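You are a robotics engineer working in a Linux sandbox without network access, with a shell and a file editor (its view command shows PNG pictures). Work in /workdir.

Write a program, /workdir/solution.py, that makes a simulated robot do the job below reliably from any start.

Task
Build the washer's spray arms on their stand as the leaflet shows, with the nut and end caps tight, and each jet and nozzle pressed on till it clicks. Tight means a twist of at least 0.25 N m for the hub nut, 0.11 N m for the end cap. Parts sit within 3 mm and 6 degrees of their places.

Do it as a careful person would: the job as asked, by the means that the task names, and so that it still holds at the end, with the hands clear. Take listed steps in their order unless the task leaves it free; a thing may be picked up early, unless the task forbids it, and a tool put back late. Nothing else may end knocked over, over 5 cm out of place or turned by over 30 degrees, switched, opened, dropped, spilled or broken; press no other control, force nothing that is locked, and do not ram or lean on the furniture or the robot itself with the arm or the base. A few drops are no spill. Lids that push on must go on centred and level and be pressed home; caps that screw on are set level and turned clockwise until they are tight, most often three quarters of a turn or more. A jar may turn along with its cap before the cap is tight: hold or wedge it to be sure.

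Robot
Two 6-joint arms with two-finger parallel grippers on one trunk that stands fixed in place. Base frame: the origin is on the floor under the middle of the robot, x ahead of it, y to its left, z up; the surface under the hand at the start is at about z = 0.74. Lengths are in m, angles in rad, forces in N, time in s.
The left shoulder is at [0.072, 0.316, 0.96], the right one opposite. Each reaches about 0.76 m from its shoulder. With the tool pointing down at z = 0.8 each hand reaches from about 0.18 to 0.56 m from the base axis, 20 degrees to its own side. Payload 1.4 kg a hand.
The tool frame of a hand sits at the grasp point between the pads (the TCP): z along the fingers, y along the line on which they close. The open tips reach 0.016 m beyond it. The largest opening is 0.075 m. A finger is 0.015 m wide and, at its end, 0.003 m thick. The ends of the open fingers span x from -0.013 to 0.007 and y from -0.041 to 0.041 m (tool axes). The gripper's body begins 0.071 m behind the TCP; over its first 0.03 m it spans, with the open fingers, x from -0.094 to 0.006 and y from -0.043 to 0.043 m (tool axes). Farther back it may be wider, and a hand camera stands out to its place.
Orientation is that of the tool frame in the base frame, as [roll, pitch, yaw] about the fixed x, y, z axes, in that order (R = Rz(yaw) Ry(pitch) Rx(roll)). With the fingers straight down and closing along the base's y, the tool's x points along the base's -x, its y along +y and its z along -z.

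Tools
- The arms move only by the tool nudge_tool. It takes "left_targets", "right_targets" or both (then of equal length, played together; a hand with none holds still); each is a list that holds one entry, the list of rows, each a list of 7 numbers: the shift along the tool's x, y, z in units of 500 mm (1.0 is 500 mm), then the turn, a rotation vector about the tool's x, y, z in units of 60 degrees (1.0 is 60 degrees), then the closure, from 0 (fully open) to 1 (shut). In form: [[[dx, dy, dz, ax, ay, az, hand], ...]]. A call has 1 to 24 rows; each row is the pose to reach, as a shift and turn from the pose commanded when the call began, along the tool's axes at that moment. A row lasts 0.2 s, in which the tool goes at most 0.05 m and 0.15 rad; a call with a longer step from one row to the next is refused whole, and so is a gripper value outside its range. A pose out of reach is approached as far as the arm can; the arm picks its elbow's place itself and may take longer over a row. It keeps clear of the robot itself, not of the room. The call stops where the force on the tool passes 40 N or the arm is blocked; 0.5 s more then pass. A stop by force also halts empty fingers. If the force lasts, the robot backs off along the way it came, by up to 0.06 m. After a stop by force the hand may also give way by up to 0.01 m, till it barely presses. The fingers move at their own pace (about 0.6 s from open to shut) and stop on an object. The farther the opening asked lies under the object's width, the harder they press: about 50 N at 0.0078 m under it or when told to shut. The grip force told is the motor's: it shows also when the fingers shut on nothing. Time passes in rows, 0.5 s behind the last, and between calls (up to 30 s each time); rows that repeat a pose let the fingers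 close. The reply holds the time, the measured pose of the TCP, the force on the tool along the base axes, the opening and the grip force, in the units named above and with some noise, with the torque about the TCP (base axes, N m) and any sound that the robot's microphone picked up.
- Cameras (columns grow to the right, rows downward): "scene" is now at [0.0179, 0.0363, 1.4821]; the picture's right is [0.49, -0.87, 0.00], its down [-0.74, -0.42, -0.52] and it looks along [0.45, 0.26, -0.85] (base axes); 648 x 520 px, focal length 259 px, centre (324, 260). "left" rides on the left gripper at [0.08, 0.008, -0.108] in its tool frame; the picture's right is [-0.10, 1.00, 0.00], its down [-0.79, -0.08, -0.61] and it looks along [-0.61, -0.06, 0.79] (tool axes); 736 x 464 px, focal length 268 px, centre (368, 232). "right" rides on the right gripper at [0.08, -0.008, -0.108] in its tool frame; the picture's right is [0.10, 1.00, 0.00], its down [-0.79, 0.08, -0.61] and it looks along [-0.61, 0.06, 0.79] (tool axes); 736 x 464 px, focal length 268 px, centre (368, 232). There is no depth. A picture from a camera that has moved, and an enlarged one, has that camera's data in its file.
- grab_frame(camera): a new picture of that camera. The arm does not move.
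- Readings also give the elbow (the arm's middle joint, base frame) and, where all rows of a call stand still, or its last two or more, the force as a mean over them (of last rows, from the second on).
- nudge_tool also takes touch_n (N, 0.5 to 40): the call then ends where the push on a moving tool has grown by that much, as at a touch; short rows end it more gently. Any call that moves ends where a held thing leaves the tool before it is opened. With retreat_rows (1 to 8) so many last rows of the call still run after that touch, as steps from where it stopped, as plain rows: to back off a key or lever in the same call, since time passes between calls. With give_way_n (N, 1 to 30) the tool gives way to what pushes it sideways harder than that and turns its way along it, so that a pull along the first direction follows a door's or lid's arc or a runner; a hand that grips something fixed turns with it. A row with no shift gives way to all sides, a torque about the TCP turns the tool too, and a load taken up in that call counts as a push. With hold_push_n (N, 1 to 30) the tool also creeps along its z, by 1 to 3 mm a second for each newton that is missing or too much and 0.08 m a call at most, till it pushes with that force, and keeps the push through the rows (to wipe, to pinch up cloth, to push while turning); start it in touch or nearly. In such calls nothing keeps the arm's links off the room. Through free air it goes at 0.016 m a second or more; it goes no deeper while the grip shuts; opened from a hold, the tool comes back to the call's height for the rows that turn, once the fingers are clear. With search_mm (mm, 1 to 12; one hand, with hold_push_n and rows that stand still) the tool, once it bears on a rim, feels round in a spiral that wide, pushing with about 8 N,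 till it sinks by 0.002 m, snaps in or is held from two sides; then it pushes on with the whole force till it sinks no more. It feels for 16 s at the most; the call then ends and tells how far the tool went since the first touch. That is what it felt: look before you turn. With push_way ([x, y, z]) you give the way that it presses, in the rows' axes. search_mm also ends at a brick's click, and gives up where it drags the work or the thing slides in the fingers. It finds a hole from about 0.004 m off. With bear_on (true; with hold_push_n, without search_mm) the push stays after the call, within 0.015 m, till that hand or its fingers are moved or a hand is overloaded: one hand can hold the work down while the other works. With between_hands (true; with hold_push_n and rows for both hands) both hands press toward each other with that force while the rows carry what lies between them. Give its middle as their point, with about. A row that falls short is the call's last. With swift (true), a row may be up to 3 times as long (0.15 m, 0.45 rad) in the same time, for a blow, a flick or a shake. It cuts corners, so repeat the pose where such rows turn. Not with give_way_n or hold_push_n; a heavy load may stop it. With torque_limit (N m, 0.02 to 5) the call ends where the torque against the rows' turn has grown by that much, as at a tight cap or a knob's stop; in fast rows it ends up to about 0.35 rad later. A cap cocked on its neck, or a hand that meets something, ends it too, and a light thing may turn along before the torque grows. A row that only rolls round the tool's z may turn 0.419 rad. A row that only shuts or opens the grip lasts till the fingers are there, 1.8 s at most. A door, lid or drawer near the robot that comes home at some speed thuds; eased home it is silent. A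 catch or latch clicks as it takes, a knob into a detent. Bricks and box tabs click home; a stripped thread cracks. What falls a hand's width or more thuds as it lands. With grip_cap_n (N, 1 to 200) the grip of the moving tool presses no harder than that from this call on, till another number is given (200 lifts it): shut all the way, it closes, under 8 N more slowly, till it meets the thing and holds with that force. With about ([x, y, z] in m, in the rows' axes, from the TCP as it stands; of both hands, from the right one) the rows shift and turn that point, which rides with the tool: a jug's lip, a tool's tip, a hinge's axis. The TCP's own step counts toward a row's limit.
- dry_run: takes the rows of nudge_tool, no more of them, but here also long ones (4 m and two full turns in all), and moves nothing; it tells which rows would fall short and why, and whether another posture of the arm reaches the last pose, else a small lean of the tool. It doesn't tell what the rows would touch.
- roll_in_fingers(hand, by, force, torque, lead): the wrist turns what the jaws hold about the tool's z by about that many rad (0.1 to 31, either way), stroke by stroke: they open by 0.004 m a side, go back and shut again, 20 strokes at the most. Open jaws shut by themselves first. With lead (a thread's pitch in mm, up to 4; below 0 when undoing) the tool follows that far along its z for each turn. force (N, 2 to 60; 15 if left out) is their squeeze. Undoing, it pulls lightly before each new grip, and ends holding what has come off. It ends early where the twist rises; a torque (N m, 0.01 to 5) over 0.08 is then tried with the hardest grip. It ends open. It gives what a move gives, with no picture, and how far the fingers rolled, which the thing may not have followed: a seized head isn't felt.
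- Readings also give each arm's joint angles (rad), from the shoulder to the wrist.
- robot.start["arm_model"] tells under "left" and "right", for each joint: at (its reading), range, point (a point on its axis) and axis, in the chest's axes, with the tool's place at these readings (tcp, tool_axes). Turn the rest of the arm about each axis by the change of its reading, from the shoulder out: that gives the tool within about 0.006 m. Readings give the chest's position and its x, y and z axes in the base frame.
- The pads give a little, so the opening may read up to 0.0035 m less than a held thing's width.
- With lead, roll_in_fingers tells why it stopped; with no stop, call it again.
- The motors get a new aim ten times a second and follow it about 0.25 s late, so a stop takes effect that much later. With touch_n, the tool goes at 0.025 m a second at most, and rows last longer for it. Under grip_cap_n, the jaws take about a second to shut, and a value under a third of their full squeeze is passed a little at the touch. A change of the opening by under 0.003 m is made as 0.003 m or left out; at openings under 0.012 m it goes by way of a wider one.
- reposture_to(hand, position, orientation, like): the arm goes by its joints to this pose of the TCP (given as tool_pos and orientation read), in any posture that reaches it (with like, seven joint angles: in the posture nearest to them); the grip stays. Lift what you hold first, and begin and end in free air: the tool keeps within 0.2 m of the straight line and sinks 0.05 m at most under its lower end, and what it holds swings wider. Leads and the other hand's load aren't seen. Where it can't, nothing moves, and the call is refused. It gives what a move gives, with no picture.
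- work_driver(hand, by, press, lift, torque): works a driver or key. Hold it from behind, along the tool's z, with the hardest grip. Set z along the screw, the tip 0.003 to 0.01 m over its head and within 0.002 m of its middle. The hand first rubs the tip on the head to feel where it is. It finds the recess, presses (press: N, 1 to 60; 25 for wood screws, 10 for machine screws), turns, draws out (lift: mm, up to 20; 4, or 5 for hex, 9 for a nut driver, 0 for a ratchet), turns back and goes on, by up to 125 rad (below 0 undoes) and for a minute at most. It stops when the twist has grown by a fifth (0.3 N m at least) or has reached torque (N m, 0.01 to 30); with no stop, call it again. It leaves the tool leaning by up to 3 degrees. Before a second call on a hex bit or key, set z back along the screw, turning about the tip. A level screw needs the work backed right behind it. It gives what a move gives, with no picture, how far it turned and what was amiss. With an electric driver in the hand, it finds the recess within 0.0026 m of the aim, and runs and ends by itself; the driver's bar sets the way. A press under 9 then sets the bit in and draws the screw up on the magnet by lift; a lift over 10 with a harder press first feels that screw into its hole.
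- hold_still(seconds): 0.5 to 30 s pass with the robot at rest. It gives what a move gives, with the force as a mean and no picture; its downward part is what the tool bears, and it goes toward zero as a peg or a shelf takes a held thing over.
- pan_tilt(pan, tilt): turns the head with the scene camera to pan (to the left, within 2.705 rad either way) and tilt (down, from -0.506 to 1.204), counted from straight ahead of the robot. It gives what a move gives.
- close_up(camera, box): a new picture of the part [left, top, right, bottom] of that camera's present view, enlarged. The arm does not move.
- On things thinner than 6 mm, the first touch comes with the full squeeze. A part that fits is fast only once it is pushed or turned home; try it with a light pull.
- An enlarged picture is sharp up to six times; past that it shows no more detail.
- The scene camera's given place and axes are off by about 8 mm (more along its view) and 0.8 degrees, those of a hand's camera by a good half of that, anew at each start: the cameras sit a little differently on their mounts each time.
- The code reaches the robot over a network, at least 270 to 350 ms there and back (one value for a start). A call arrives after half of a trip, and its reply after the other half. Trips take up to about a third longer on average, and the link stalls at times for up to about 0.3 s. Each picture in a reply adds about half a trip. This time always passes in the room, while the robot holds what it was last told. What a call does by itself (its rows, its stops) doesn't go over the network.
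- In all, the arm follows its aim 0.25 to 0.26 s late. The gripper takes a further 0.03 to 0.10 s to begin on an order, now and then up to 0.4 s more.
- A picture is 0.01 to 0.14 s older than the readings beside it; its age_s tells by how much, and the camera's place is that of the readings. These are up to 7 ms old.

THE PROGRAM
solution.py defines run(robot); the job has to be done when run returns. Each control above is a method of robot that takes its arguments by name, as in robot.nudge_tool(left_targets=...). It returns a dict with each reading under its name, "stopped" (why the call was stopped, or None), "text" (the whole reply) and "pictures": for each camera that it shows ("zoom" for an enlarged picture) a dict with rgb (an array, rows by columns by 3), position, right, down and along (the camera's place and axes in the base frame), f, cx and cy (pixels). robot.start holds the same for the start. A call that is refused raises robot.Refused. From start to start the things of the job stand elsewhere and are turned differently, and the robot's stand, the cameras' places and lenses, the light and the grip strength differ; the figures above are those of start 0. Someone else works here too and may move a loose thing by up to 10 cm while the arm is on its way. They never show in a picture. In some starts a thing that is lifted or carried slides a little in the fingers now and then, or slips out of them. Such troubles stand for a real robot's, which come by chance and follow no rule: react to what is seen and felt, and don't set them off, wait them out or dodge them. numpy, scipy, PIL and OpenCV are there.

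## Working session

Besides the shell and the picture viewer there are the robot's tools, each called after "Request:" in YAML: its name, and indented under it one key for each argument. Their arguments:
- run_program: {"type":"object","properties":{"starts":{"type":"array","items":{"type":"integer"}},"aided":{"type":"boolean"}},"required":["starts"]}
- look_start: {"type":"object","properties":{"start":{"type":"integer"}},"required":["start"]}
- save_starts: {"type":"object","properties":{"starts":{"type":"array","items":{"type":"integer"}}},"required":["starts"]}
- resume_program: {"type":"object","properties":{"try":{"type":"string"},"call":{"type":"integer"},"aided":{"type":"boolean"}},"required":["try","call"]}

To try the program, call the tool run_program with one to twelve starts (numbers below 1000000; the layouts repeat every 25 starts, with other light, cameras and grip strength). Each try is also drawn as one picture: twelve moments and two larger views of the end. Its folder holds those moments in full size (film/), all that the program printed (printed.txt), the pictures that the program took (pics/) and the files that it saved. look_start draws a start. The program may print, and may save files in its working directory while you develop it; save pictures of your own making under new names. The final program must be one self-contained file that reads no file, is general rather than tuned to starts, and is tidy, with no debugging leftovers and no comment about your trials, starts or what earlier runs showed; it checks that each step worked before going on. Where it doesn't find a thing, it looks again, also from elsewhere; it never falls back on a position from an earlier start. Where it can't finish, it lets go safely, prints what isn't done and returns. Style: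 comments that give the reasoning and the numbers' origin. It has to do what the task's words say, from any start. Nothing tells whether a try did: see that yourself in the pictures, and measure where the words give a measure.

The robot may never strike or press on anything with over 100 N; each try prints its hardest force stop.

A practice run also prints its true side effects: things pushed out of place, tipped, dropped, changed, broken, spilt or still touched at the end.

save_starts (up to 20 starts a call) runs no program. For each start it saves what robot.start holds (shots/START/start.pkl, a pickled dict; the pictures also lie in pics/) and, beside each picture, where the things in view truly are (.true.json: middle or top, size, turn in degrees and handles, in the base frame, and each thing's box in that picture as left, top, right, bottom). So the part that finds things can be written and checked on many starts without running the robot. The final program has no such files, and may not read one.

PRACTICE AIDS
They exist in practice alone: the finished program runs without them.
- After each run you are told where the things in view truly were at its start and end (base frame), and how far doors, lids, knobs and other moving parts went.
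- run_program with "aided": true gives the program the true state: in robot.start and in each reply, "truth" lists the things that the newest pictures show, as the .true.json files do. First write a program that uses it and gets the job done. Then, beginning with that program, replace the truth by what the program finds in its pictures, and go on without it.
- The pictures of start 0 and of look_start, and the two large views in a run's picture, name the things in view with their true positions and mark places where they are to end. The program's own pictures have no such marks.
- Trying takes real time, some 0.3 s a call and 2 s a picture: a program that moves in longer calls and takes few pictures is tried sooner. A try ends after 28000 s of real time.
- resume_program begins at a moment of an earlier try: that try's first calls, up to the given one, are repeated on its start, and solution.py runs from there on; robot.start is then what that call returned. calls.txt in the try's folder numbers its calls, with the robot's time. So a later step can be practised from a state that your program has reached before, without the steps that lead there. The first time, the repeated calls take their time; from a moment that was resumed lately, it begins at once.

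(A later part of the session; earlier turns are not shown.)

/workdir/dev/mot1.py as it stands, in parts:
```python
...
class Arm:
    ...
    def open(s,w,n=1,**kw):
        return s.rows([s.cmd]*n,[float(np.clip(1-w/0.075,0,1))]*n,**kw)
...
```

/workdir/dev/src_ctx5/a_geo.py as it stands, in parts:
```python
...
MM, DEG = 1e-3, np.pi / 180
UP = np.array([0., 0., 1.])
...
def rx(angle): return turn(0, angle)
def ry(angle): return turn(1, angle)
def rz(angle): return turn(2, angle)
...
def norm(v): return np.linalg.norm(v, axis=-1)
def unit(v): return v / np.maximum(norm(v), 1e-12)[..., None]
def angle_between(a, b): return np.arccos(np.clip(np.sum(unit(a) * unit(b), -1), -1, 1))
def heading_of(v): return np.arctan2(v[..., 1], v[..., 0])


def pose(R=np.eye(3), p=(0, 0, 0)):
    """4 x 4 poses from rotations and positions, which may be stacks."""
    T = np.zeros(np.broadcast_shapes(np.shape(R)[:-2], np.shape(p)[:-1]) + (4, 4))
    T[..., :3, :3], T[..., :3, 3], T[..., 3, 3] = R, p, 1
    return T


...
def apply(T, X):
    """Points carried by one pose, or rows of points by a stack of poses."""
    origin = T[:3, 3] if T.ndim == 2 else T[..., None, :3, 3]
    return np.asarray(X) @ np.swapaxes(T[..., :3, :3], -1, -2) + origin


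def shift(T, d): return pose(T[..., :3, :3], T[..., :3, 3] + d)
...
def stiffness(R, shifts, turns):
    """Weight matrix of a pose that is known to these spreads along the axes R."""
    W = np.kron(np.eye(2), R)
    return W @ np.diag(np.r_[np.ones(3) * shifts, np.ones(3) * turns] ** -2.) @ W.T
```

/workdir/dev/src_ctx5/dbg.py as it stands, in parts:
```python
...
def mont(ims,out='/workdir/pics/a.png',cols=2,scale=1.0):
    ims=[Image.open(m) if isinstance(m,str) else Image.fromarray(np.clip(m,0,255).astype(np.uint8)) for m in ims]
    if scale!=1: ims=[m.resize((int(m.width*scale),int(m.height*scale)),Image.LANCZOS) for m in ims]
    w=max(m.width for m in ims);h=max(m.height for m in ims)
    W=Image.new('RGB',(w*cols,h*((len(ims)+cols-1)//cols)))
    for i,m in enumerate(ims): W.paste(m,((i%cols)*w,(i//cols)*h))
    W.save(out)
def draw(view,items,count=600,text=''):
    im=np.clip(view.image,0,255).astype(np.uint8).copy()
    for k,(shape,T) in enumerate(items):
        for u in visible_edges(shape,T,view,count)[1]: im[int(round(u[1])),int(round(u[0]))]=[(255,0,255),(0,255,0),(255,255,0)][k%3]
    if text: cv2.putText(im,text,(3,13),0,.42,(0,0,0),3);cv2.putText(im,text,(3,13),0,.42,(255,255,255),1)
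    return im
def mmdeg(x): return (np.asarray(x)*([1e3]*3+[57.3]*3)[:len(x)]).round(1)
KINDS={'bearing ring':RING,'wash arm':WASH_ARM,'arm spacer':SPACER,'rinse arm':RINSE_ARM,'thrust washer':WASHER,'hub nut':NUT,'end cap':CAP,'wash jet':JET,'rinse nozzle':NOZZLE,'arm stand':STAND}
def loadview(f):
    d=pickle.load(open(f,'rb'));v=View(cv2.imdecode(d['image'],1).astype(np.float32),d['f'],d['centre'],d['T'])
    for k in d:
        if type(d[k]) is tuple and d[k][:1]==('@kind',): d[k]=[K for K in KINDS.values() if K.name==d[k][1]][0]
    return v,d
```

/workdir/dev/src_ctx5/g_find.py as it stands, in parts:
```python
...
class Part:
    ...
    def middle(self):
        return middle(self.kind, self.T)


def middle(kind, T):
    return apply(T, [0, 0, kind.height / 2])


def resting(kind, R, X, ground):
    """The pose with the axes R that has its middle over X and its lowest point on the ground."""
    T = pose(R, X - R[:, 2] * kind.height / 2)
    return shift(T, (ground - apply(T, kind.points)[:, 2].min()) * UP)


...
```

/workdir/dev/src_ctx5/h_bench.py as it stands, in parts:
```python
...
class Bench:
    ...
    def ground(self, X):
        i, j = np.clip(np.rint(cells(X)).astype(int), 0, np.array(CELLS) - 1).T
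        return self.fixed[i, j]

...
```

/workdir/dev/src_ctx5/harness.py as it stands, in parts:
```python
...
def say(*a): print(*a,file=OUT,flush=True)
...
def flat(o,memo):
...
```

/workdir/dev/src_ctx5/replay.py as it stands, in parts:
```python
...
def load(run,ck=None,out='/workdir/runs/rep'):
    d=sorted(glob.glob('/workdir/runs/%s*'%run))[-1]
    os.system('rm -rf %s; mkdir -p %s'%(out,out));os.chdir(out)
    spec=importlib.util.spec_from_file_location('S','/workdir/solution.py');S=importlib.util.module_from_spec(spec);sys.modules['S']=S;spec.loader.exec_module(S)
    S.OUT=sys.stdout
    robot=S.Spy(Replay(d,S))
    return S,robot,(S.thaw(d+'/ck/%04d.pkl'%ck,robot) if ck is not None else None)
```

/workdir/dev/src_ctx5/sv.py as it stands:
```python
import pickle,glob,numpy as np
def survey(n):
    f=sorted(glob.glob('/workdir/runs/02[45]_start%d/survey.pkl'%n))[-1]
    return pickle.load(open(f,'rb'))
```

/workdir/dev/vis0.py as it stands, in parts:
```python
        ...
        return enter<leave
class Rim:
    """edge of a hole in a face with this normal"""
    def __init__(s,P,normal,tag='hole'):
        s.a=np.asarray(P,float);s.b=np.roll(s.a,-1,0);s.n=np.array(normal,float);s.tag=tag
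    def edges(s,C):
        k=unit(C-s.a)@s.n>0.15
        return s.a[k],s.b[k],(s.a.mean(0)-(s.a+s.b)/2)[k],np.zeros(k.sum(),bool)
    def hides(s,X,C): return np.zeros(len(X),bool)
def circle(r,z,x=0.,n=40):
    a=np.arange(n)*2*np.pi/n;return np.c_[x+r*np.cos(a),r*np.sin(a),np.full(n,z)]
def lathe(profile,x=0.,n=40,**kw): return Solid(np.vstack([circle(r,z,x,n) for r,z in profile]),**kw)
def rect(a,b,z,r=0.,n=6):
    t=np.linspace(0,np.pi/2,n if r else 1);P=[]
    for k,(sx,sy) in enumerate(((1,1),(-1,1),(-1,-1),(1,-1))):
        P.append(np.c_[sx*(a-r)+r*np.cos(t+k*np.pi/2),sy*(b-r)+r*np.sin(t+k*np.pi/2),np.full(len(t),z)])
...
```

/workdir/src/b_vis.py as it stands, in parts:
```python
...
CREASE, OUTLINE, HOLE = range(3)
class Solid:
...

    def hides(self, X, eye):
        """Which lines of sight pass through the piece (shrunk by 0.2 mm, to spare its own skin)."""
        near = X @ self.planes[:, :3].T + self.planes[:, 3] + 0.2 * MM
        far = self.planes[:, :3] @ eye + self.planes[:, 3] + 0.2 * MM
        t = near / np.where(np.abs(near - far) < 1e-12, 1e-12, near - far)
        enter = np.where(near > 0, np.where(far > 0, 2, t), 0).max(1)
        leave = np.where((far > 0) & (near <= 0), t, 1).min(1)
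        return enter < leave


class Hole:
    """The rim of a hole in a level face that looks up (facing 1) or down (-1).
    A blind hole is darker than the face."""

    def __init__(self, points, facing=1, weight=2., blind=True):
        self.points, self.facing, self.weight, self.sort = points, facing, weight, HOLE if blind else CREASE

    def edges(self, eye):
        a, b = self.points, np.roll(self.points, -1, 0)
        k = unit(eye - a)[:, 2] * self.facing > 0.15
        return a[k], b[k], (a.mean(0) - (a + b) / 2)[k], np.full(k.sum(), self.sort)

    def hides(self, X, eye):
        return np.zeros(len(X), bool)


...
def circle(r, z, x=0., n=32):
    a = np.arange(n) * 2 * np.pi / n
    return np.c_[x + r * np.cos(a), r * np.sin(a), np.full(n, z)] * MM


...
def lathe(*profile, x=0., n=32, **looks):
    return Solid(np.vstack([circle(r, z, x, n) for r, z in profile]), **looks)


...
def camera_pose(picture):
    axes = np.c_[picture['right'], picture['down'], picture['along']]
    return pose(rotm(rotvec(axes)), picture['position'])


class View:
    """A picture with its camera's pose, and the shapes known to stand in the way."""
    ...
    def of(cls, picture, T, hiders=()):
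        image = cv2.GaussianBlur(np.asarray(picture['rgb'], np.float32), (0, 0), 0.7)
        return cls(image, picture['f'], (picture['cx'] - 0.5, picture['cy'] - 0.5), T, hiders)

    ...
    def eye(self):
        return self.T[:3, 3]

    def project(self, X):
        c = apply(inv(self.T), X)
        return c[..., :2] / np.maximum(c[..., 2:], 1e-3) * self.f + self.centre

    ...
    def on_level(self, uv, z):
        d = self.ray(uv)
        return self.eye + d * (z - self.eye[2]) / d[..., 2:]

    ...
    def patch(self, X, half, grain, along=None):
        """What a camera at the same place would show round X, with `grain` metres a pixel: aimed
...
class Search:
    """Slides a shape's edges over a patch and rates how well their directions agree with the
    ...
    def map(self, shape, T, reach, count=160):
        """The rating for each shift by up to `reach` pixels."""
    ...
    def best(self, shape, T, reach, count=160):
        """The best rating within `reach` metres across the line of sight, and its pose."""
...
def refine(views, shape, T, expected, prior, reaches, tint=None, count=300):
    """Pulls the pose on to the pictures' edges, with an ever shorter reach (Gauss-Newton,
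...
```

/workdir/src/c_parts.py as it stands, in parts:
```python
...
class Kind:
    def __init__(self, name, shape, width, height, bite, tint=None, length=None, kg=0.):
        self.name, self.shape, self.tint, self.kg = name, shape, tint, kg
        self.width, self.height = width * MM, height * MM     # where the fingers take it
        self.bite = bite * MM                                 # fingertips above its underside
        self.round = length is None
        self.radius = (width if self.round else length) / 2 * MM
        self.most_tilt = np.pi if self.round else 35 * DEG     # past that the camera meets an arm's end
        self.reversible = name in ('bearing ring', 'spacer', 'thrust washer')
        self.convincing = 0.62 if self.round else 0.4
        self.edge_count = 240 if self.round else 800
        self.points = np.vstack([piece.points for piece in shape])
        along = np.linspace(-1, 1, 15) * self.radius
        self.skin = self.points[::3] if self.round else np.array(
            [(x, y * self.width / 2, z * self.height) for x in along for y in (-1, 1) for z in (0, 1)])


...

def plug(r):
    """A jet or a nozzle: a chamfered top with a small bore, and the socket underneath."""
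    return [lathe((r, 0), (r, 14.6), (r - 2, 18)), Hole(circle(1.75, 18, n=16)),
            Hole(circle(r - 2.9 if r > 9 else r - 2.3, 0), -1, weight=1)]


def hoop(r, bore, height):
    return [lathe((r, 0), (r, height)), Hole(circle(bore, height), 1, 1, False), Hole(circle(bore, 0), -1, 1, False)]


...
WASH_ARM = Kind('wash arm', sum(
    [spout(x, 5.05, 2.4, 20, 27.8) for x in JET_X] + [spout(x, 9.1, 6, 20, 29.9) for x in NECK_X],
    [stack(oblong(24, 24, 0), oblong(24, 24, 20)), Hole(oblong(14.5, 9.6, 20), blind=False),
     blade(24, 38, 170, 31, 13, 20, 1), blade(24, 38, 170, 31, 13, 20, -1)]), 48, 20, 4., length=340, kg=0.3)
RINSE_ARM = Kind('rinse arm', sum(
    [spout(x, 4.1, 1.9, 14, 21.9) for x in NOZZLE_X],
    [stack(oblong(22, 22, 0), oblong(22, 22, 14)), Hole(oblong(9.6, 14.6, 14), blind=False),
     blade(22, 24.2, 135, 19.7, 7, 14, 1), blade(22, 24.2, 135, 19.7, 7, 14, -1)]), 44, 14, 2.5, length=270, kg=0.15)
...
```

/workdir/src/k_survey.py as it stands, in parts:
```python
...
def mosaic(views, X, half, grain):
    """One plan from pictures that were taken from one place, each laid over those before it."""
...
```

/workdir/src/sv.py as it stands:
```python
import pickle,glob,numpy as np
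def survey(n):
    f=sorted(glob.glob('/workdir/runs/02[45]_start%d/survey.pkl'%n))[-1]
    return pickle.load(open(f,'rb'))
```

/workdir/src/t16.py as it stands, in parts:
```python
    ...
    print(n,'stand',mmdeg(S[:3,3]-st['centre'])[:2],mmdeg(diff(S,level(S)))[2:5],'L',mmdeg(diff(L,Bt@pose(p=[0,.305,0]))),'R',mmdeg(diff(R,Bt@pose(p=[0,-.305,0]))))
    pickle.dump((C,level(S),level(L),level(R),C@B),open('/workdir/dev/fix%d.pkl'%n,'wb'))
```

View /workdir/pics/a.png

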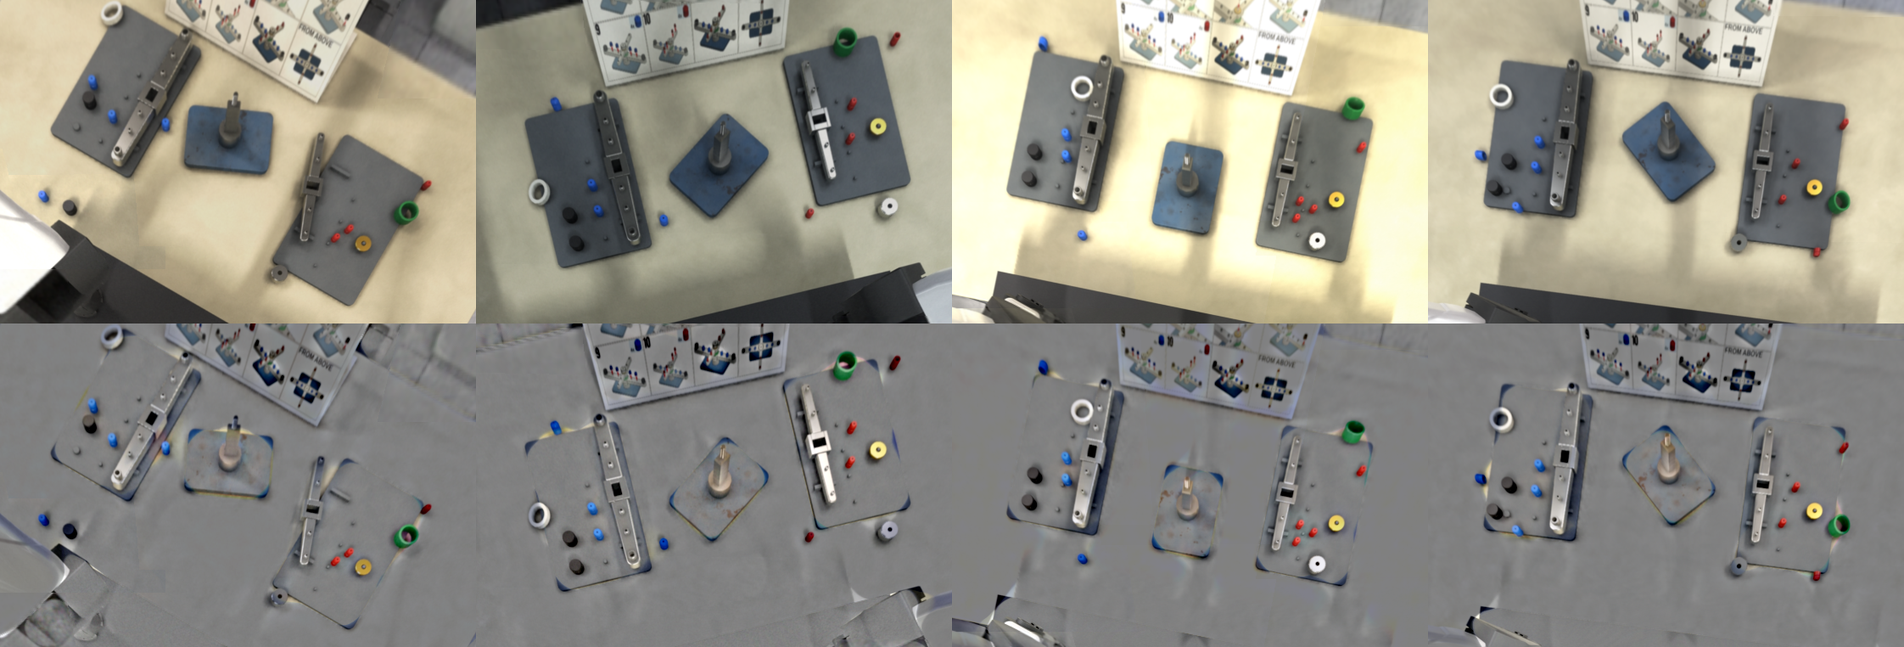

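```bash
cd /workdir/src; cat > t18.py <<'EOF'
from dbg import *
from sv import survey
import builtins
builtins.say=lambda *a:0;builtins.mmdeg=mmdeg
from k_survey import *
for n in range(20):
    t0=time.time()
    s=survey(n);C,S,L,R,B=pickle.load(open('/workdir/dev/fix%d.pkl'%n,'rb'))
    views=[View.of(p,C@camera_pose(p)) for p in s['pics']]
    plan=mosaic(views,B[:3,3]+.02*UP,.7,MM)
    out=''
    for K,name in((WASH_ARM,'wash arm'),(RINSE_ARM,'rinse arm')):
        t=[t for t in s['truth'] if t['name']==name]
        tries=[]
        for b in (L,R):
            X=b[:3,3]+.014*UP
            se=Search(plan.patch(X+.01*UP,.38,2.5*MM,-UP),None,2.5)
            tries+=[se.best(K.shape,pose(rz(a*DEG),X),.2,200) for a in np.arange(0,180,2.5)]
        tries.sort(key=lambda t:-t[0])
        top=[]
        for r,T in tries:
            if all(norm(T[:2,3]-U[:2,3])>.03 for _,U in top): top.append((r,T))
        out+=' | '+name+''.join(' %.2f@%d'%(r,norm(T[:2,3]-t[0]['centre'][:2])*1e3 if t else -1) for r,T in top[:3])
    print(n,out,round(time.time()-t0,1))
EOF
python t18.py
```

```text
0  | wash arm 0.53@17 0.32@409 0.29@112 | rinse arm 0.42@9 0.31@427 0.28@232 1.6
1  | wash arm 0.60@11 0.28@446 0.28@55 | rinse arm 0.53@9 0.32@472 0.27@618 1.5
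2  | wash arm 0.55@5 0.31@452 0.30@452 | rinse arm 0.52@10 0.33@472 0.26@463 1.5
3  | wash arm 0.54@2 0.28@44 0.26@438 | rinse arm 0.57@4 0.27@456 0.27@471 1.4
4  | wash arm 0.40@12 0.26@202 0.24@429 | rinse arm 0.48@11 0.28@432 0.28@423 1.4
5  | wash arm 0.63@15 0.31@419 0.30@416 | rinse arm 0.40@13 0.31@427 0.30@440 1.4
6  | wash arm 0.41@19 0.29@434 0.28@421 | rinse arm 0.56@24 0.35@484 0.25@429 1.4
7  | wash arm 0.61@5 0.30@428 0.30@460 | rinse arm 0.56@6 0.33@466 0.27@113 1.4
8  | wash arm 0.59@11 0.29@432 0.28@453 | rinse arm 0.54@6 0.34@448 0.30@522 1.4
9  | wash arm 0.60@17 0.30@469 0.29@52 | rinse arm 0.51@13 0.30@448 0.28@457 1.4
10  | wash arm 0.52@13 0.29@443 0.27@446 | rinse arm 0.50@16 0.27@479 0.26@626 1.4
11  | wash arm 0.44@11 0.34@43 0.28@58 | rinse arm 0.50@8 0.36@404 0.31@423 1.4
12  | wash arm 0.55@7 0.33@400 0.28@106 | rinse arm 0.38@14 0.30@425 0.28@428 1.4
13  | wash arm 0.57@2 0.27@447 0.26@454 | rinse arm 0.57@2 0.35@462 0.26@449 1.4
14  | wash arm 0.57@6 0.27@453 0.26@435 | rinse arm 0.60@8 0.31@474 0.30@519 1.4
15  | wash arm 0.55@9 0.29@457 0.26@519 | rinse arm 0.55@9 0.30@469 0.25@485 1.4
16  | wash arm 0.58@12 0.28@467 0.28@54 | rinse arm 0.52@10 0.34@455 0.27@475 1.4
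17  | wash arm 0.59@9 0.26@409 0.25@457 | rinse arm 0.35@8 0.32@425 0.27@602 1.3
18  | wash arm 0.56@2 0.31@454 0.25@88 | rinse arm 0.55@3 0.29@461 0.29@457 1.4
19  | wash arm 0.58@10 0.36@445 0.28@434 | rinse arm 0.54@9 0.31@470 0.27@459 1.4
```

```bash
cd /workdir/runs; ls */views/*inspect* */views/*hover* 2>/dev/null | wc -l; ls */dbg/*inspect_jet* */dbg/*inspect_nozzle* */dbg/*grip_jet* | cut -c1-70 | tr '\n' ' '; cd ../src; cat > t19.py <<'EOF'
from dbg import *
ims=[]
for f in sorted(glob.glob('/workdir/runs/*/views/*inspect*')):
    v,d=loadview(f)
    if d['kind'].name in('jet','nozzle'):
        p=v.patch(apply(d['pose'],[0,0,.009]),.018,.00012)
        ims.append(draw(p,[(d['kind'].shape,d['pose'])],100,f[14:17]+' '+f.split('/')[-1][:4]))
print(len(ims));mont(ims,cols=6,scale=1)
EOF
python t19.py
```

```text
55
019_start1/dbg/0378_001_inspect_jet_0.96.jpg 019_start1/dbg/0386_005_grip_jet_0.69.jpg 019_start1/dbg/0391_011_grip_jet_0.69.jpg 019_start1/dbg/0413_023_inspect_nozzle_0.98.jpg 021_start1/dbg/0419_010_inspect_nozzle_0.97.jpg 021_start1/dbg/0438_018_inspect_nozzle_0.73.jpg 021_start1/dbg/0453_026_inspect_nozzle_0.96.jpg 022_start1/dbg/0491_010_inspect_nozzle_0.95.jpg 022_start1/dbg/0522_034_inspect_nozzle_0.88.jpg 023_start1/dbg/0683_044_inspect_jet_0.99.jpg 023_start1/dbg/0693_048_grip_jet_0.77.jpg 023_start1/dbg/0695_050_grip_jet_0.96.jpg 023_start1/dbg/0701_052_inspect_jet_0.71.jpg 023_start1/dbg/0713_056_grip_jet_0.71.jpg 023_start1/dbg/0715_058_grip_jet_0.61.jpg 023_start1/dbg/0721_060_inspect_jet_0.81.jpg 023_start1/dbg/0734_064_grip_jet_0.71.jpg 023_start1/dbg/0737_066_grip_jet_0.52.jpg 023_start1/dbg/0744_068_inspect_jet_0.95.jpg 023_start1/dbg/0755_072_grip_jet_0.76.jpg 023_start1/dbg/0759_078_grip_jet_0.73.jpg 11
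```

View /workdir/pics/a.png

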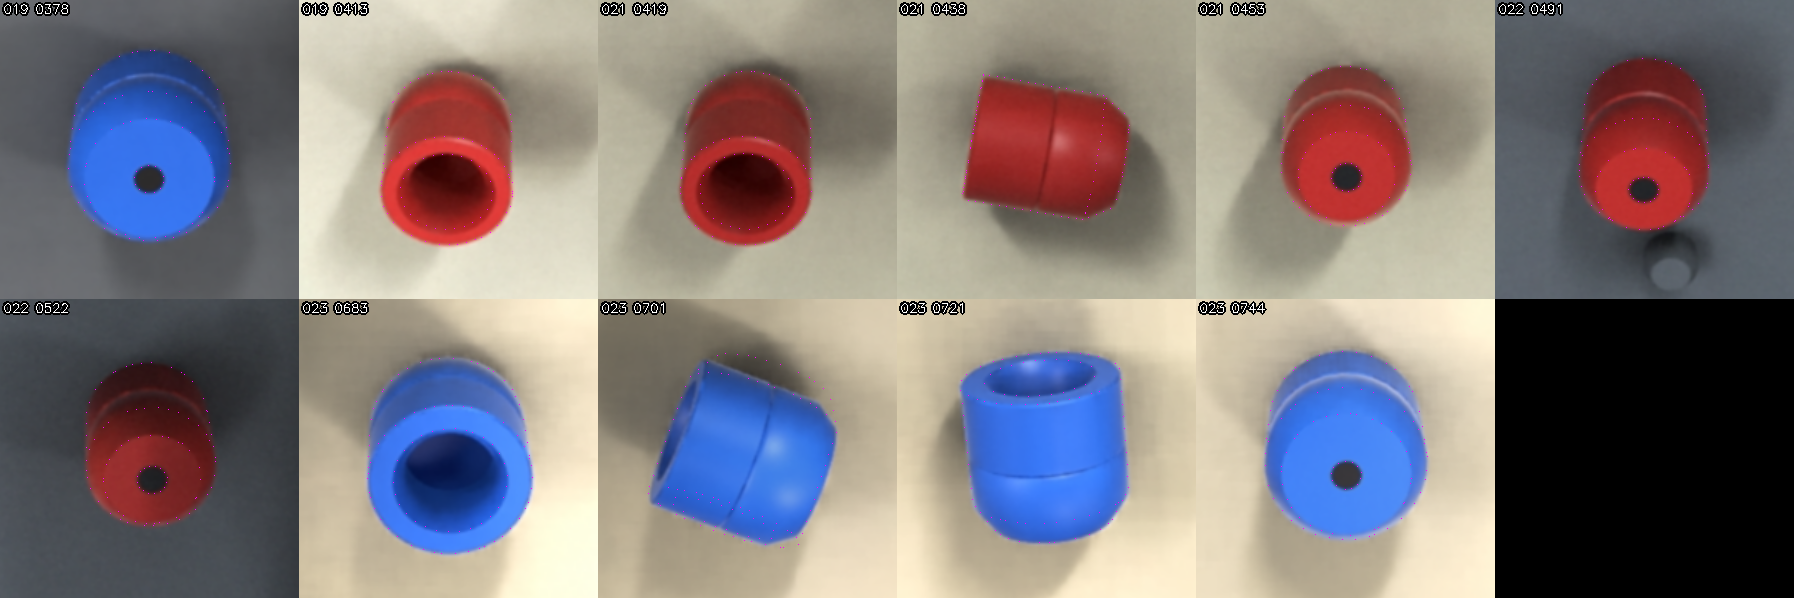

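```bash
cd /workdir/src; python - <<'EOF'
s=open('b_vis.py').read()
old=s[s.index("class Hole:"):s.index("    def hides(self, X, eye):\n        return np.zeros")]
new='''class Rim:
    """A level loop on a face that looks up (facing 1), down (-1) or outward (0): the rim of a
    hole, or a groove. A blind hole is darker than the face."""

    def __init__(self, points, facing=1, weight=2., blind=True):
        self.points, self.weight, self.sort = points, weight, HOLE if blind else CREASE
        self.normals = facing * UP if facing else unit(points - points.mean(0))

    def edges(self, eye):
        a, b = self.points, np.roll(self.points, -1, 0)
        k = np.sum(unit(eye - a) * self.normals, 1) > 0.15
        return a[k], b[k], (a.mean(0) - (a + b) / 2)[k], np.full(k.sum(), self.sort)

'''
s=s.replace(old,new)
open('b_vis.py','w').write(s)
s=open('c_parts.py').read().replace('Hole(','Rim(')
old=s[s.index("def plug(r):"):s.index("def hoop(")]
new='''def plug(r):
    """A jet or a nozzle: a chamfered top with a small bore, a groove, and the socket underneath."""
    return [lathe((r, 0), (r, 14.6), (r - 2, 18), crease=0.7), Rim(circle(1.75, 18, n=16)),
            Rim(circle(r, 9), 0, 1, False), Rim(circle(r - 2.9 if r > 9 else r - 2.3, 0), -1, 1)]


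'''
s=s.replace(old,new)
s=s.replace('''        self.skin = self.points[::3] if self.round else np.array(
            [(x, y * self.width / 2, z * self.height) for x in along for y in (-1, 1) for z in (0, 1)])''',
'''        self.skin = self.points[::3] if self.round else np.array(
            [(x, y * self.width / 2, z * self.height) for x in along for y in (-1, 1) for z in (0, 1)])''')
open('c_parts.py','w').write(s)

s=open('g_find.py').read()
old=s[s.index("def resting("):]
new='''def flat(z):
    """A level ground. Grounds are functions that give the height under each point."""
    return lambda X: z


def resting(kind, R, X, ground):
    """The pose with the axes R that has its middle over X and lies on the ground. The ground is
    taken a little inside the part's rim, lest a wall beside it count."""
    T = pose(R, X - R[:, 2] * kind.height / 2)
    P = apply(T, kind.points)
    return shift(T, (ground(X + 0.7 * (P - X)) - P[:, 2]).max() * UP)


def attitudes(kind, R):
    """The ways that a part may have come to rest: on an end, on its side, or leaning on an edge."""
    if not kind.round:
        return [rz(heading_of(R[:, 0]) + yaw * DEG) @ rx(roll * DEG) for yaw in (-4, -2, 0, 2, 4) for roll in range(-44, 45, 22)]
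    leans = ((0, 1), (22, 8), (65, 8), (90, 24), (115, 8), (158, 8), (180, 1))
    return [rz(2 * np.pi * k / n) @ ry(lean * DEG) for lean, n in leans[:4 if kind.reversible else None] for k in range(n)]


def leaning(T):
    """How far a part is from lying square on an end or on its side."""
    return abs((angle_between(T[:3, 2], UP) + np.pi / 4) % (np.pi / 2) - np.pi / 4)


def locate(view, kind, X, ground, reach, turns):
    """The rating and the pose of a part that rests within `reach` of X, turned in one of these ways."""
    grain = max(np.clip(kind.radius / 28, 0.35 * MM, MM), 0.6 * (X - view.eye) @ view.T[:3, 2] / view.f)
    search = Search(view.patch(X, kind.radius + kind.height / 2 + reach, grain), kind.tint)

    def grounded(T):
        for _ in range(2):
            centre = middle(kind, T)
            height = middle(kind, resting(kind, T[:3, :3], centre, ground))[2]
            T = shift(T, view.on_level(view.project(centre), height) - centre)
        return T

    # Most parts lie square, so a leaning pose has to fit a little better to be believed.
    worth = lambda fit: fit[0] - 0.05 * (kind.round and leaning(fit[1]) > 8 * DEG)
    tries = sorted((search.best(kind.shape, resting(kind, R, X, ground), reach) for R in turns), key=worth)
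    # The readings leave the height of the ground uncertain by 3 mm.
    prior = stiffness(np.eye(3), [0.02, 0.02, 0.003], 0.15 if len(turns) > 1 else 0.03)
    found = []
    for _, T in tries[-5:]:
        T = grounded(T)
        T = refine([view], kind.shape, T, T, prior, grain * np.array([5, 3, 2, 1.2]), kind.tint, kind.edge_count)[0]
        found.append((search.map(kind.shape, T, 0, kind.edge_count)[0, 0], T))
    say('      locate', kind.name, [(round(float(t[0]), 2), round(float(f[0]), 2), round(angle_between(f[1][:3, 2], UP) / DEG)) for t, f in zip(tries[-5:], found)])  #DBG
    return max(found, key=worth)
'''
s=s.replace(old,new)
open('g_find.py','w').write(s)
EOF
cat > t19.py <<'EOF'
from dbg import *
import builtins
builtins.say=print;builtins.mmdeg=mmdeg
from g_find import *
ims=[]
for f in sorted(glob.glob('/workdir/runs/*/views/*inspect*')):
    v,d=loadview(f);K=d['kind'];t0=time.time()
    lo=apply(d['pose'],K.points)[:,2].min()
    r,T=locate(v,K,middle(K,d['pose'])+[.004,-.005,0],flat(lo+.002),.02,attitudes(K,d['pose'][:3,:3]))
    print(f[14:17],K.name,round(r,2),mmdeg(middle(K,T)-middle(K,d['pose'])),round(angle_between(T[:3,2],d['pose'][:3,2])/DEG,1),round(time.time()-t0,1))
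EOF
python t19.py
```

```text
      locate bearing ring [(0.73, 0.71, 66), (0.74, 0.72, 16), (0.74, 0.74, 26), (0.76, 0.75, 18), (0.98, 0.98, 0)]
011 bearing ring 0.98 [-0. -0.  0.] 0.0 0.1
      locate wash arm [(0.39, 0.68, 0), (0.39, 0.48, 18), (0.41, 0.43, 19), (0.5, 0.55, 3), (0.59, 0.68, 0)]
011 wash arm 0.68 [ 0.  -0.   0.1] 0.2 0.2
      locate spacer [(0.46, 0.34, 96), (0.46, 0.25, 90), (0.54, 0.59, 25), (0.59, 0.56, 24), (0.91, 0.96, 1)]
011 spacer 0.96 [-0.4 -0.   0.2] 0.1 0.1
      locate spacer [(0.7, 0.6, 19), (0.77, 0.86, 22), (0.79, 0.87, 23), (0.87, 0.9, 26), (0.96, 0.97, 1)]
011 spacer 0.97 [-0.   0.   0.1] 0.0 0.1
      locate spacer [(0.47, 0.23, 88), (0.52, 0.62, 25), (0.47, 0.24, 91), (0.62, 0.59, 22), (0.9, 0.96, 1)]
012 spacer 0.96 [-0.3 -0.   0.2] 0.1 0.1
      locate spacer [(0.71, 0.73, 15), (0.76, 0.85, 23), (0.8, 0.87, 20), (0.86, 0.88, 28), (0.97, 0.98, 1)]
012 spacer 0.98 [-0.  0. -0.] 0.1 0.1
      locate rinse arm [(0.45, 0.6, 3), (0.46, 0.36, 23), (0.48, 0.42, 16), (0.49, 0.61, 1), (0.54, 0.62, 2)]
012 rinse arm 0.62 [ 0.3  0.1 -0.4] 0.4 0.2
      locate thrust washer [(0.67, 0.96, 3), (0.72, 0.66, 25), (0.74, 0.64, 27), (0.79, 0.66, 25), (0.96, 0.96, 1)]
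012 thrust washer 0.96 [-0.9 -0.1  1.8] 2.6 0.1
      locate thrust washer [(0.68, 0.97, 3), (0.74, 0.68, 25), (0.75, 0.67, 28), (0.81, 0.68, 24), (0.96, 0.97, 1)]
013 thrust washer 0.97 [-0.9 -0.1  1.7] 2.6 0.1
      locate thrust washer [(0.68, 0.97, 3), (0.73, 0.68, 25), (0.75, 0.64, 27), (0.81, 0.66, 23), (0.96, 0.97, 1)]
014 thrust washer 0.97 [-0.2 -0.   0.4] 0.1 0.1
      locate hub nut [(0.6, 0.74, 9), (0.63, 0.65, 15), (0.66, 0.72, 12), (0.68, 0.68, 20), (0.76, 0.76, 1)]
014 hub nut 0.76 [-0.   0.   0.1] 0.0 0.1
      locate thrust washer [(0.67, 0.97, 2), (0.73, 0.68, 25), (0.74, 0.66, 28), (0.81, 0.66, 24), (0.96, 0.97, 1)]
015 thrust washer 0.97 [-0.3 -0.   0.4] 0.3 0.1
      locate hub nut [(0.61, 0.72, 9), (0.64, 0.65, 19), (0.67, 0.75, 9), (0.67, 0.65, 23), (0.78, 0.76, 1)]
015 hub nut 0.76 [-0.2  0.8 -1. ] 6.7 0.1
      locate end cap [(0.55, 0.66, 13), (0.51, 0.43, 173), (0.56, 0.56, 20), (0.59, 0.56, 18), (0.85, 0.86, 1)]
015 end cap 0.86 [-0.4 -0.1  1.1] 0.1 0.1
      locate end cap [(0.52, 0.54, 17), (0.53, 0.53, 17), (0.5, 0.41, 176), (0.57, 0.53, 17), (0.85, 0.85, 1)]
017 end cap 0.85 [-0.3 -0.   1. ] 0.1 0.1
      locate jet [(0.58, 0.53, 178), (0.65, 0.7, 14), (0.65, 0.65, 19), (0.8, 0.6, 16), (0.94, 0.92, 0)]
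019 jet 0.92 [-0. -0.  0.] 0.0 0.2
      locate nozzle [(0.64, 0.62, 161), (0.62, 0.61, 2), (0.69, 0.75, 167), (0.72, 0.69, 19), (0.93, 0.89, 180)]
019 nozzle 0.89 [ 0. -0. -0.] 0.0 0.2
      locate nozzle [(0.61, 0.66, 160), (0.61, 0.61, 2), (0.68, 0.62, 18), (0.69, 0.66, 166), (0.91, 0.88, 180)]
021 nozzle 0.88 [ 0.  0. -0.] 0.0 0.2
      locate nozzle [(0.53, 0.78, 88), (0.55, 0.76, 90), (0.56, 0.88, 90), (0.82, 0.72, 90), (0.87, 0.89, 90)]
021 nozzle 0.89 [-0.   0.   0.1] 0.3 0.2
      locate nozzle [(0.58, 0.65, 16), (0.67, 0.69, 16), (0.7, 0.83, 15), (0.7, 0.81, 17), (0.94, 0.95, 1)]
021 nozzle 0.95 [ 0.  0. -0.] 0.1 0.2
      locate end cap [(0.54, 0.55, 16), (0.54, 0.55, 19), (0.51, 0.39, 176), (0.57, 0.5, 16), (0.85, 0.85, 1)]
021 end cap 0.85 [-0.1 -0.   0.3] 0.0 0.1
      locate nozzle [(0.58, 0.56, 21), (0.6, 0.53, 114), (0.64, 0.69, 14), (0.7, 0.76, 23), (0.93, 0.9, 1)]
022 nozzle 0.9 [0. 0. 0.] 0.0 0.2
      locate nozzle [(0.55, 0.69, 12), (0.62, 0.6, 120), (0.65, 0.56, 71), (0.72, 0.76, 19), (0.89, 0.89, 1)]
022 nozzle 0.89 [-0.1 -0.   0.2] 0.0 0.2
      locate end cap [(0.5, 0.46, 178), (0.55, 0.54, 17), (0.55, 0.56, 17), (0.57, 0.49, 19), (0.89, 0.87, 1)]
023 end cap 0.87 [-0.1 -0.   0.3] 0.0 0.1
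      locate jet [(0.73, 0.71, 160), (0.68, 0.67, 0), (0.73, 0.78, 161), (0.75, 0.76, 161), (0.96, 0.93, 180)]
023 jet 0.93 [-0.  -0.   0.1] 0.0 0.2
      locate jet [(0.58, 0.72, 91), (0.73, 0.71, 69), (0.73, 0.74, 111), (0.76, 0.73, 91), (0.85, 0.82, 89)]
023 jet 0.82 [ 2.1  0.7 -3.5] 89.4 0.2
      locate jet [(0.57, 0.79, 89), (0.64, 0.62, 90), (0.66, 0.62, 89), (0.69, 0.62, 90), (0.78, 0.78, 89)]
023 jet 0.79 [-0.2 -0.1  0.4] 0.5 0.2
      locate jet [(0.59, 0.57, 89), (0.67, 0.7, 16), (0.74, 0.87, 15), (0.76, 0.86, 15), (0.94, 0.95, 0)]
023 jet 0.95 [ 0.  0. -0.] 0.0 0.2
```

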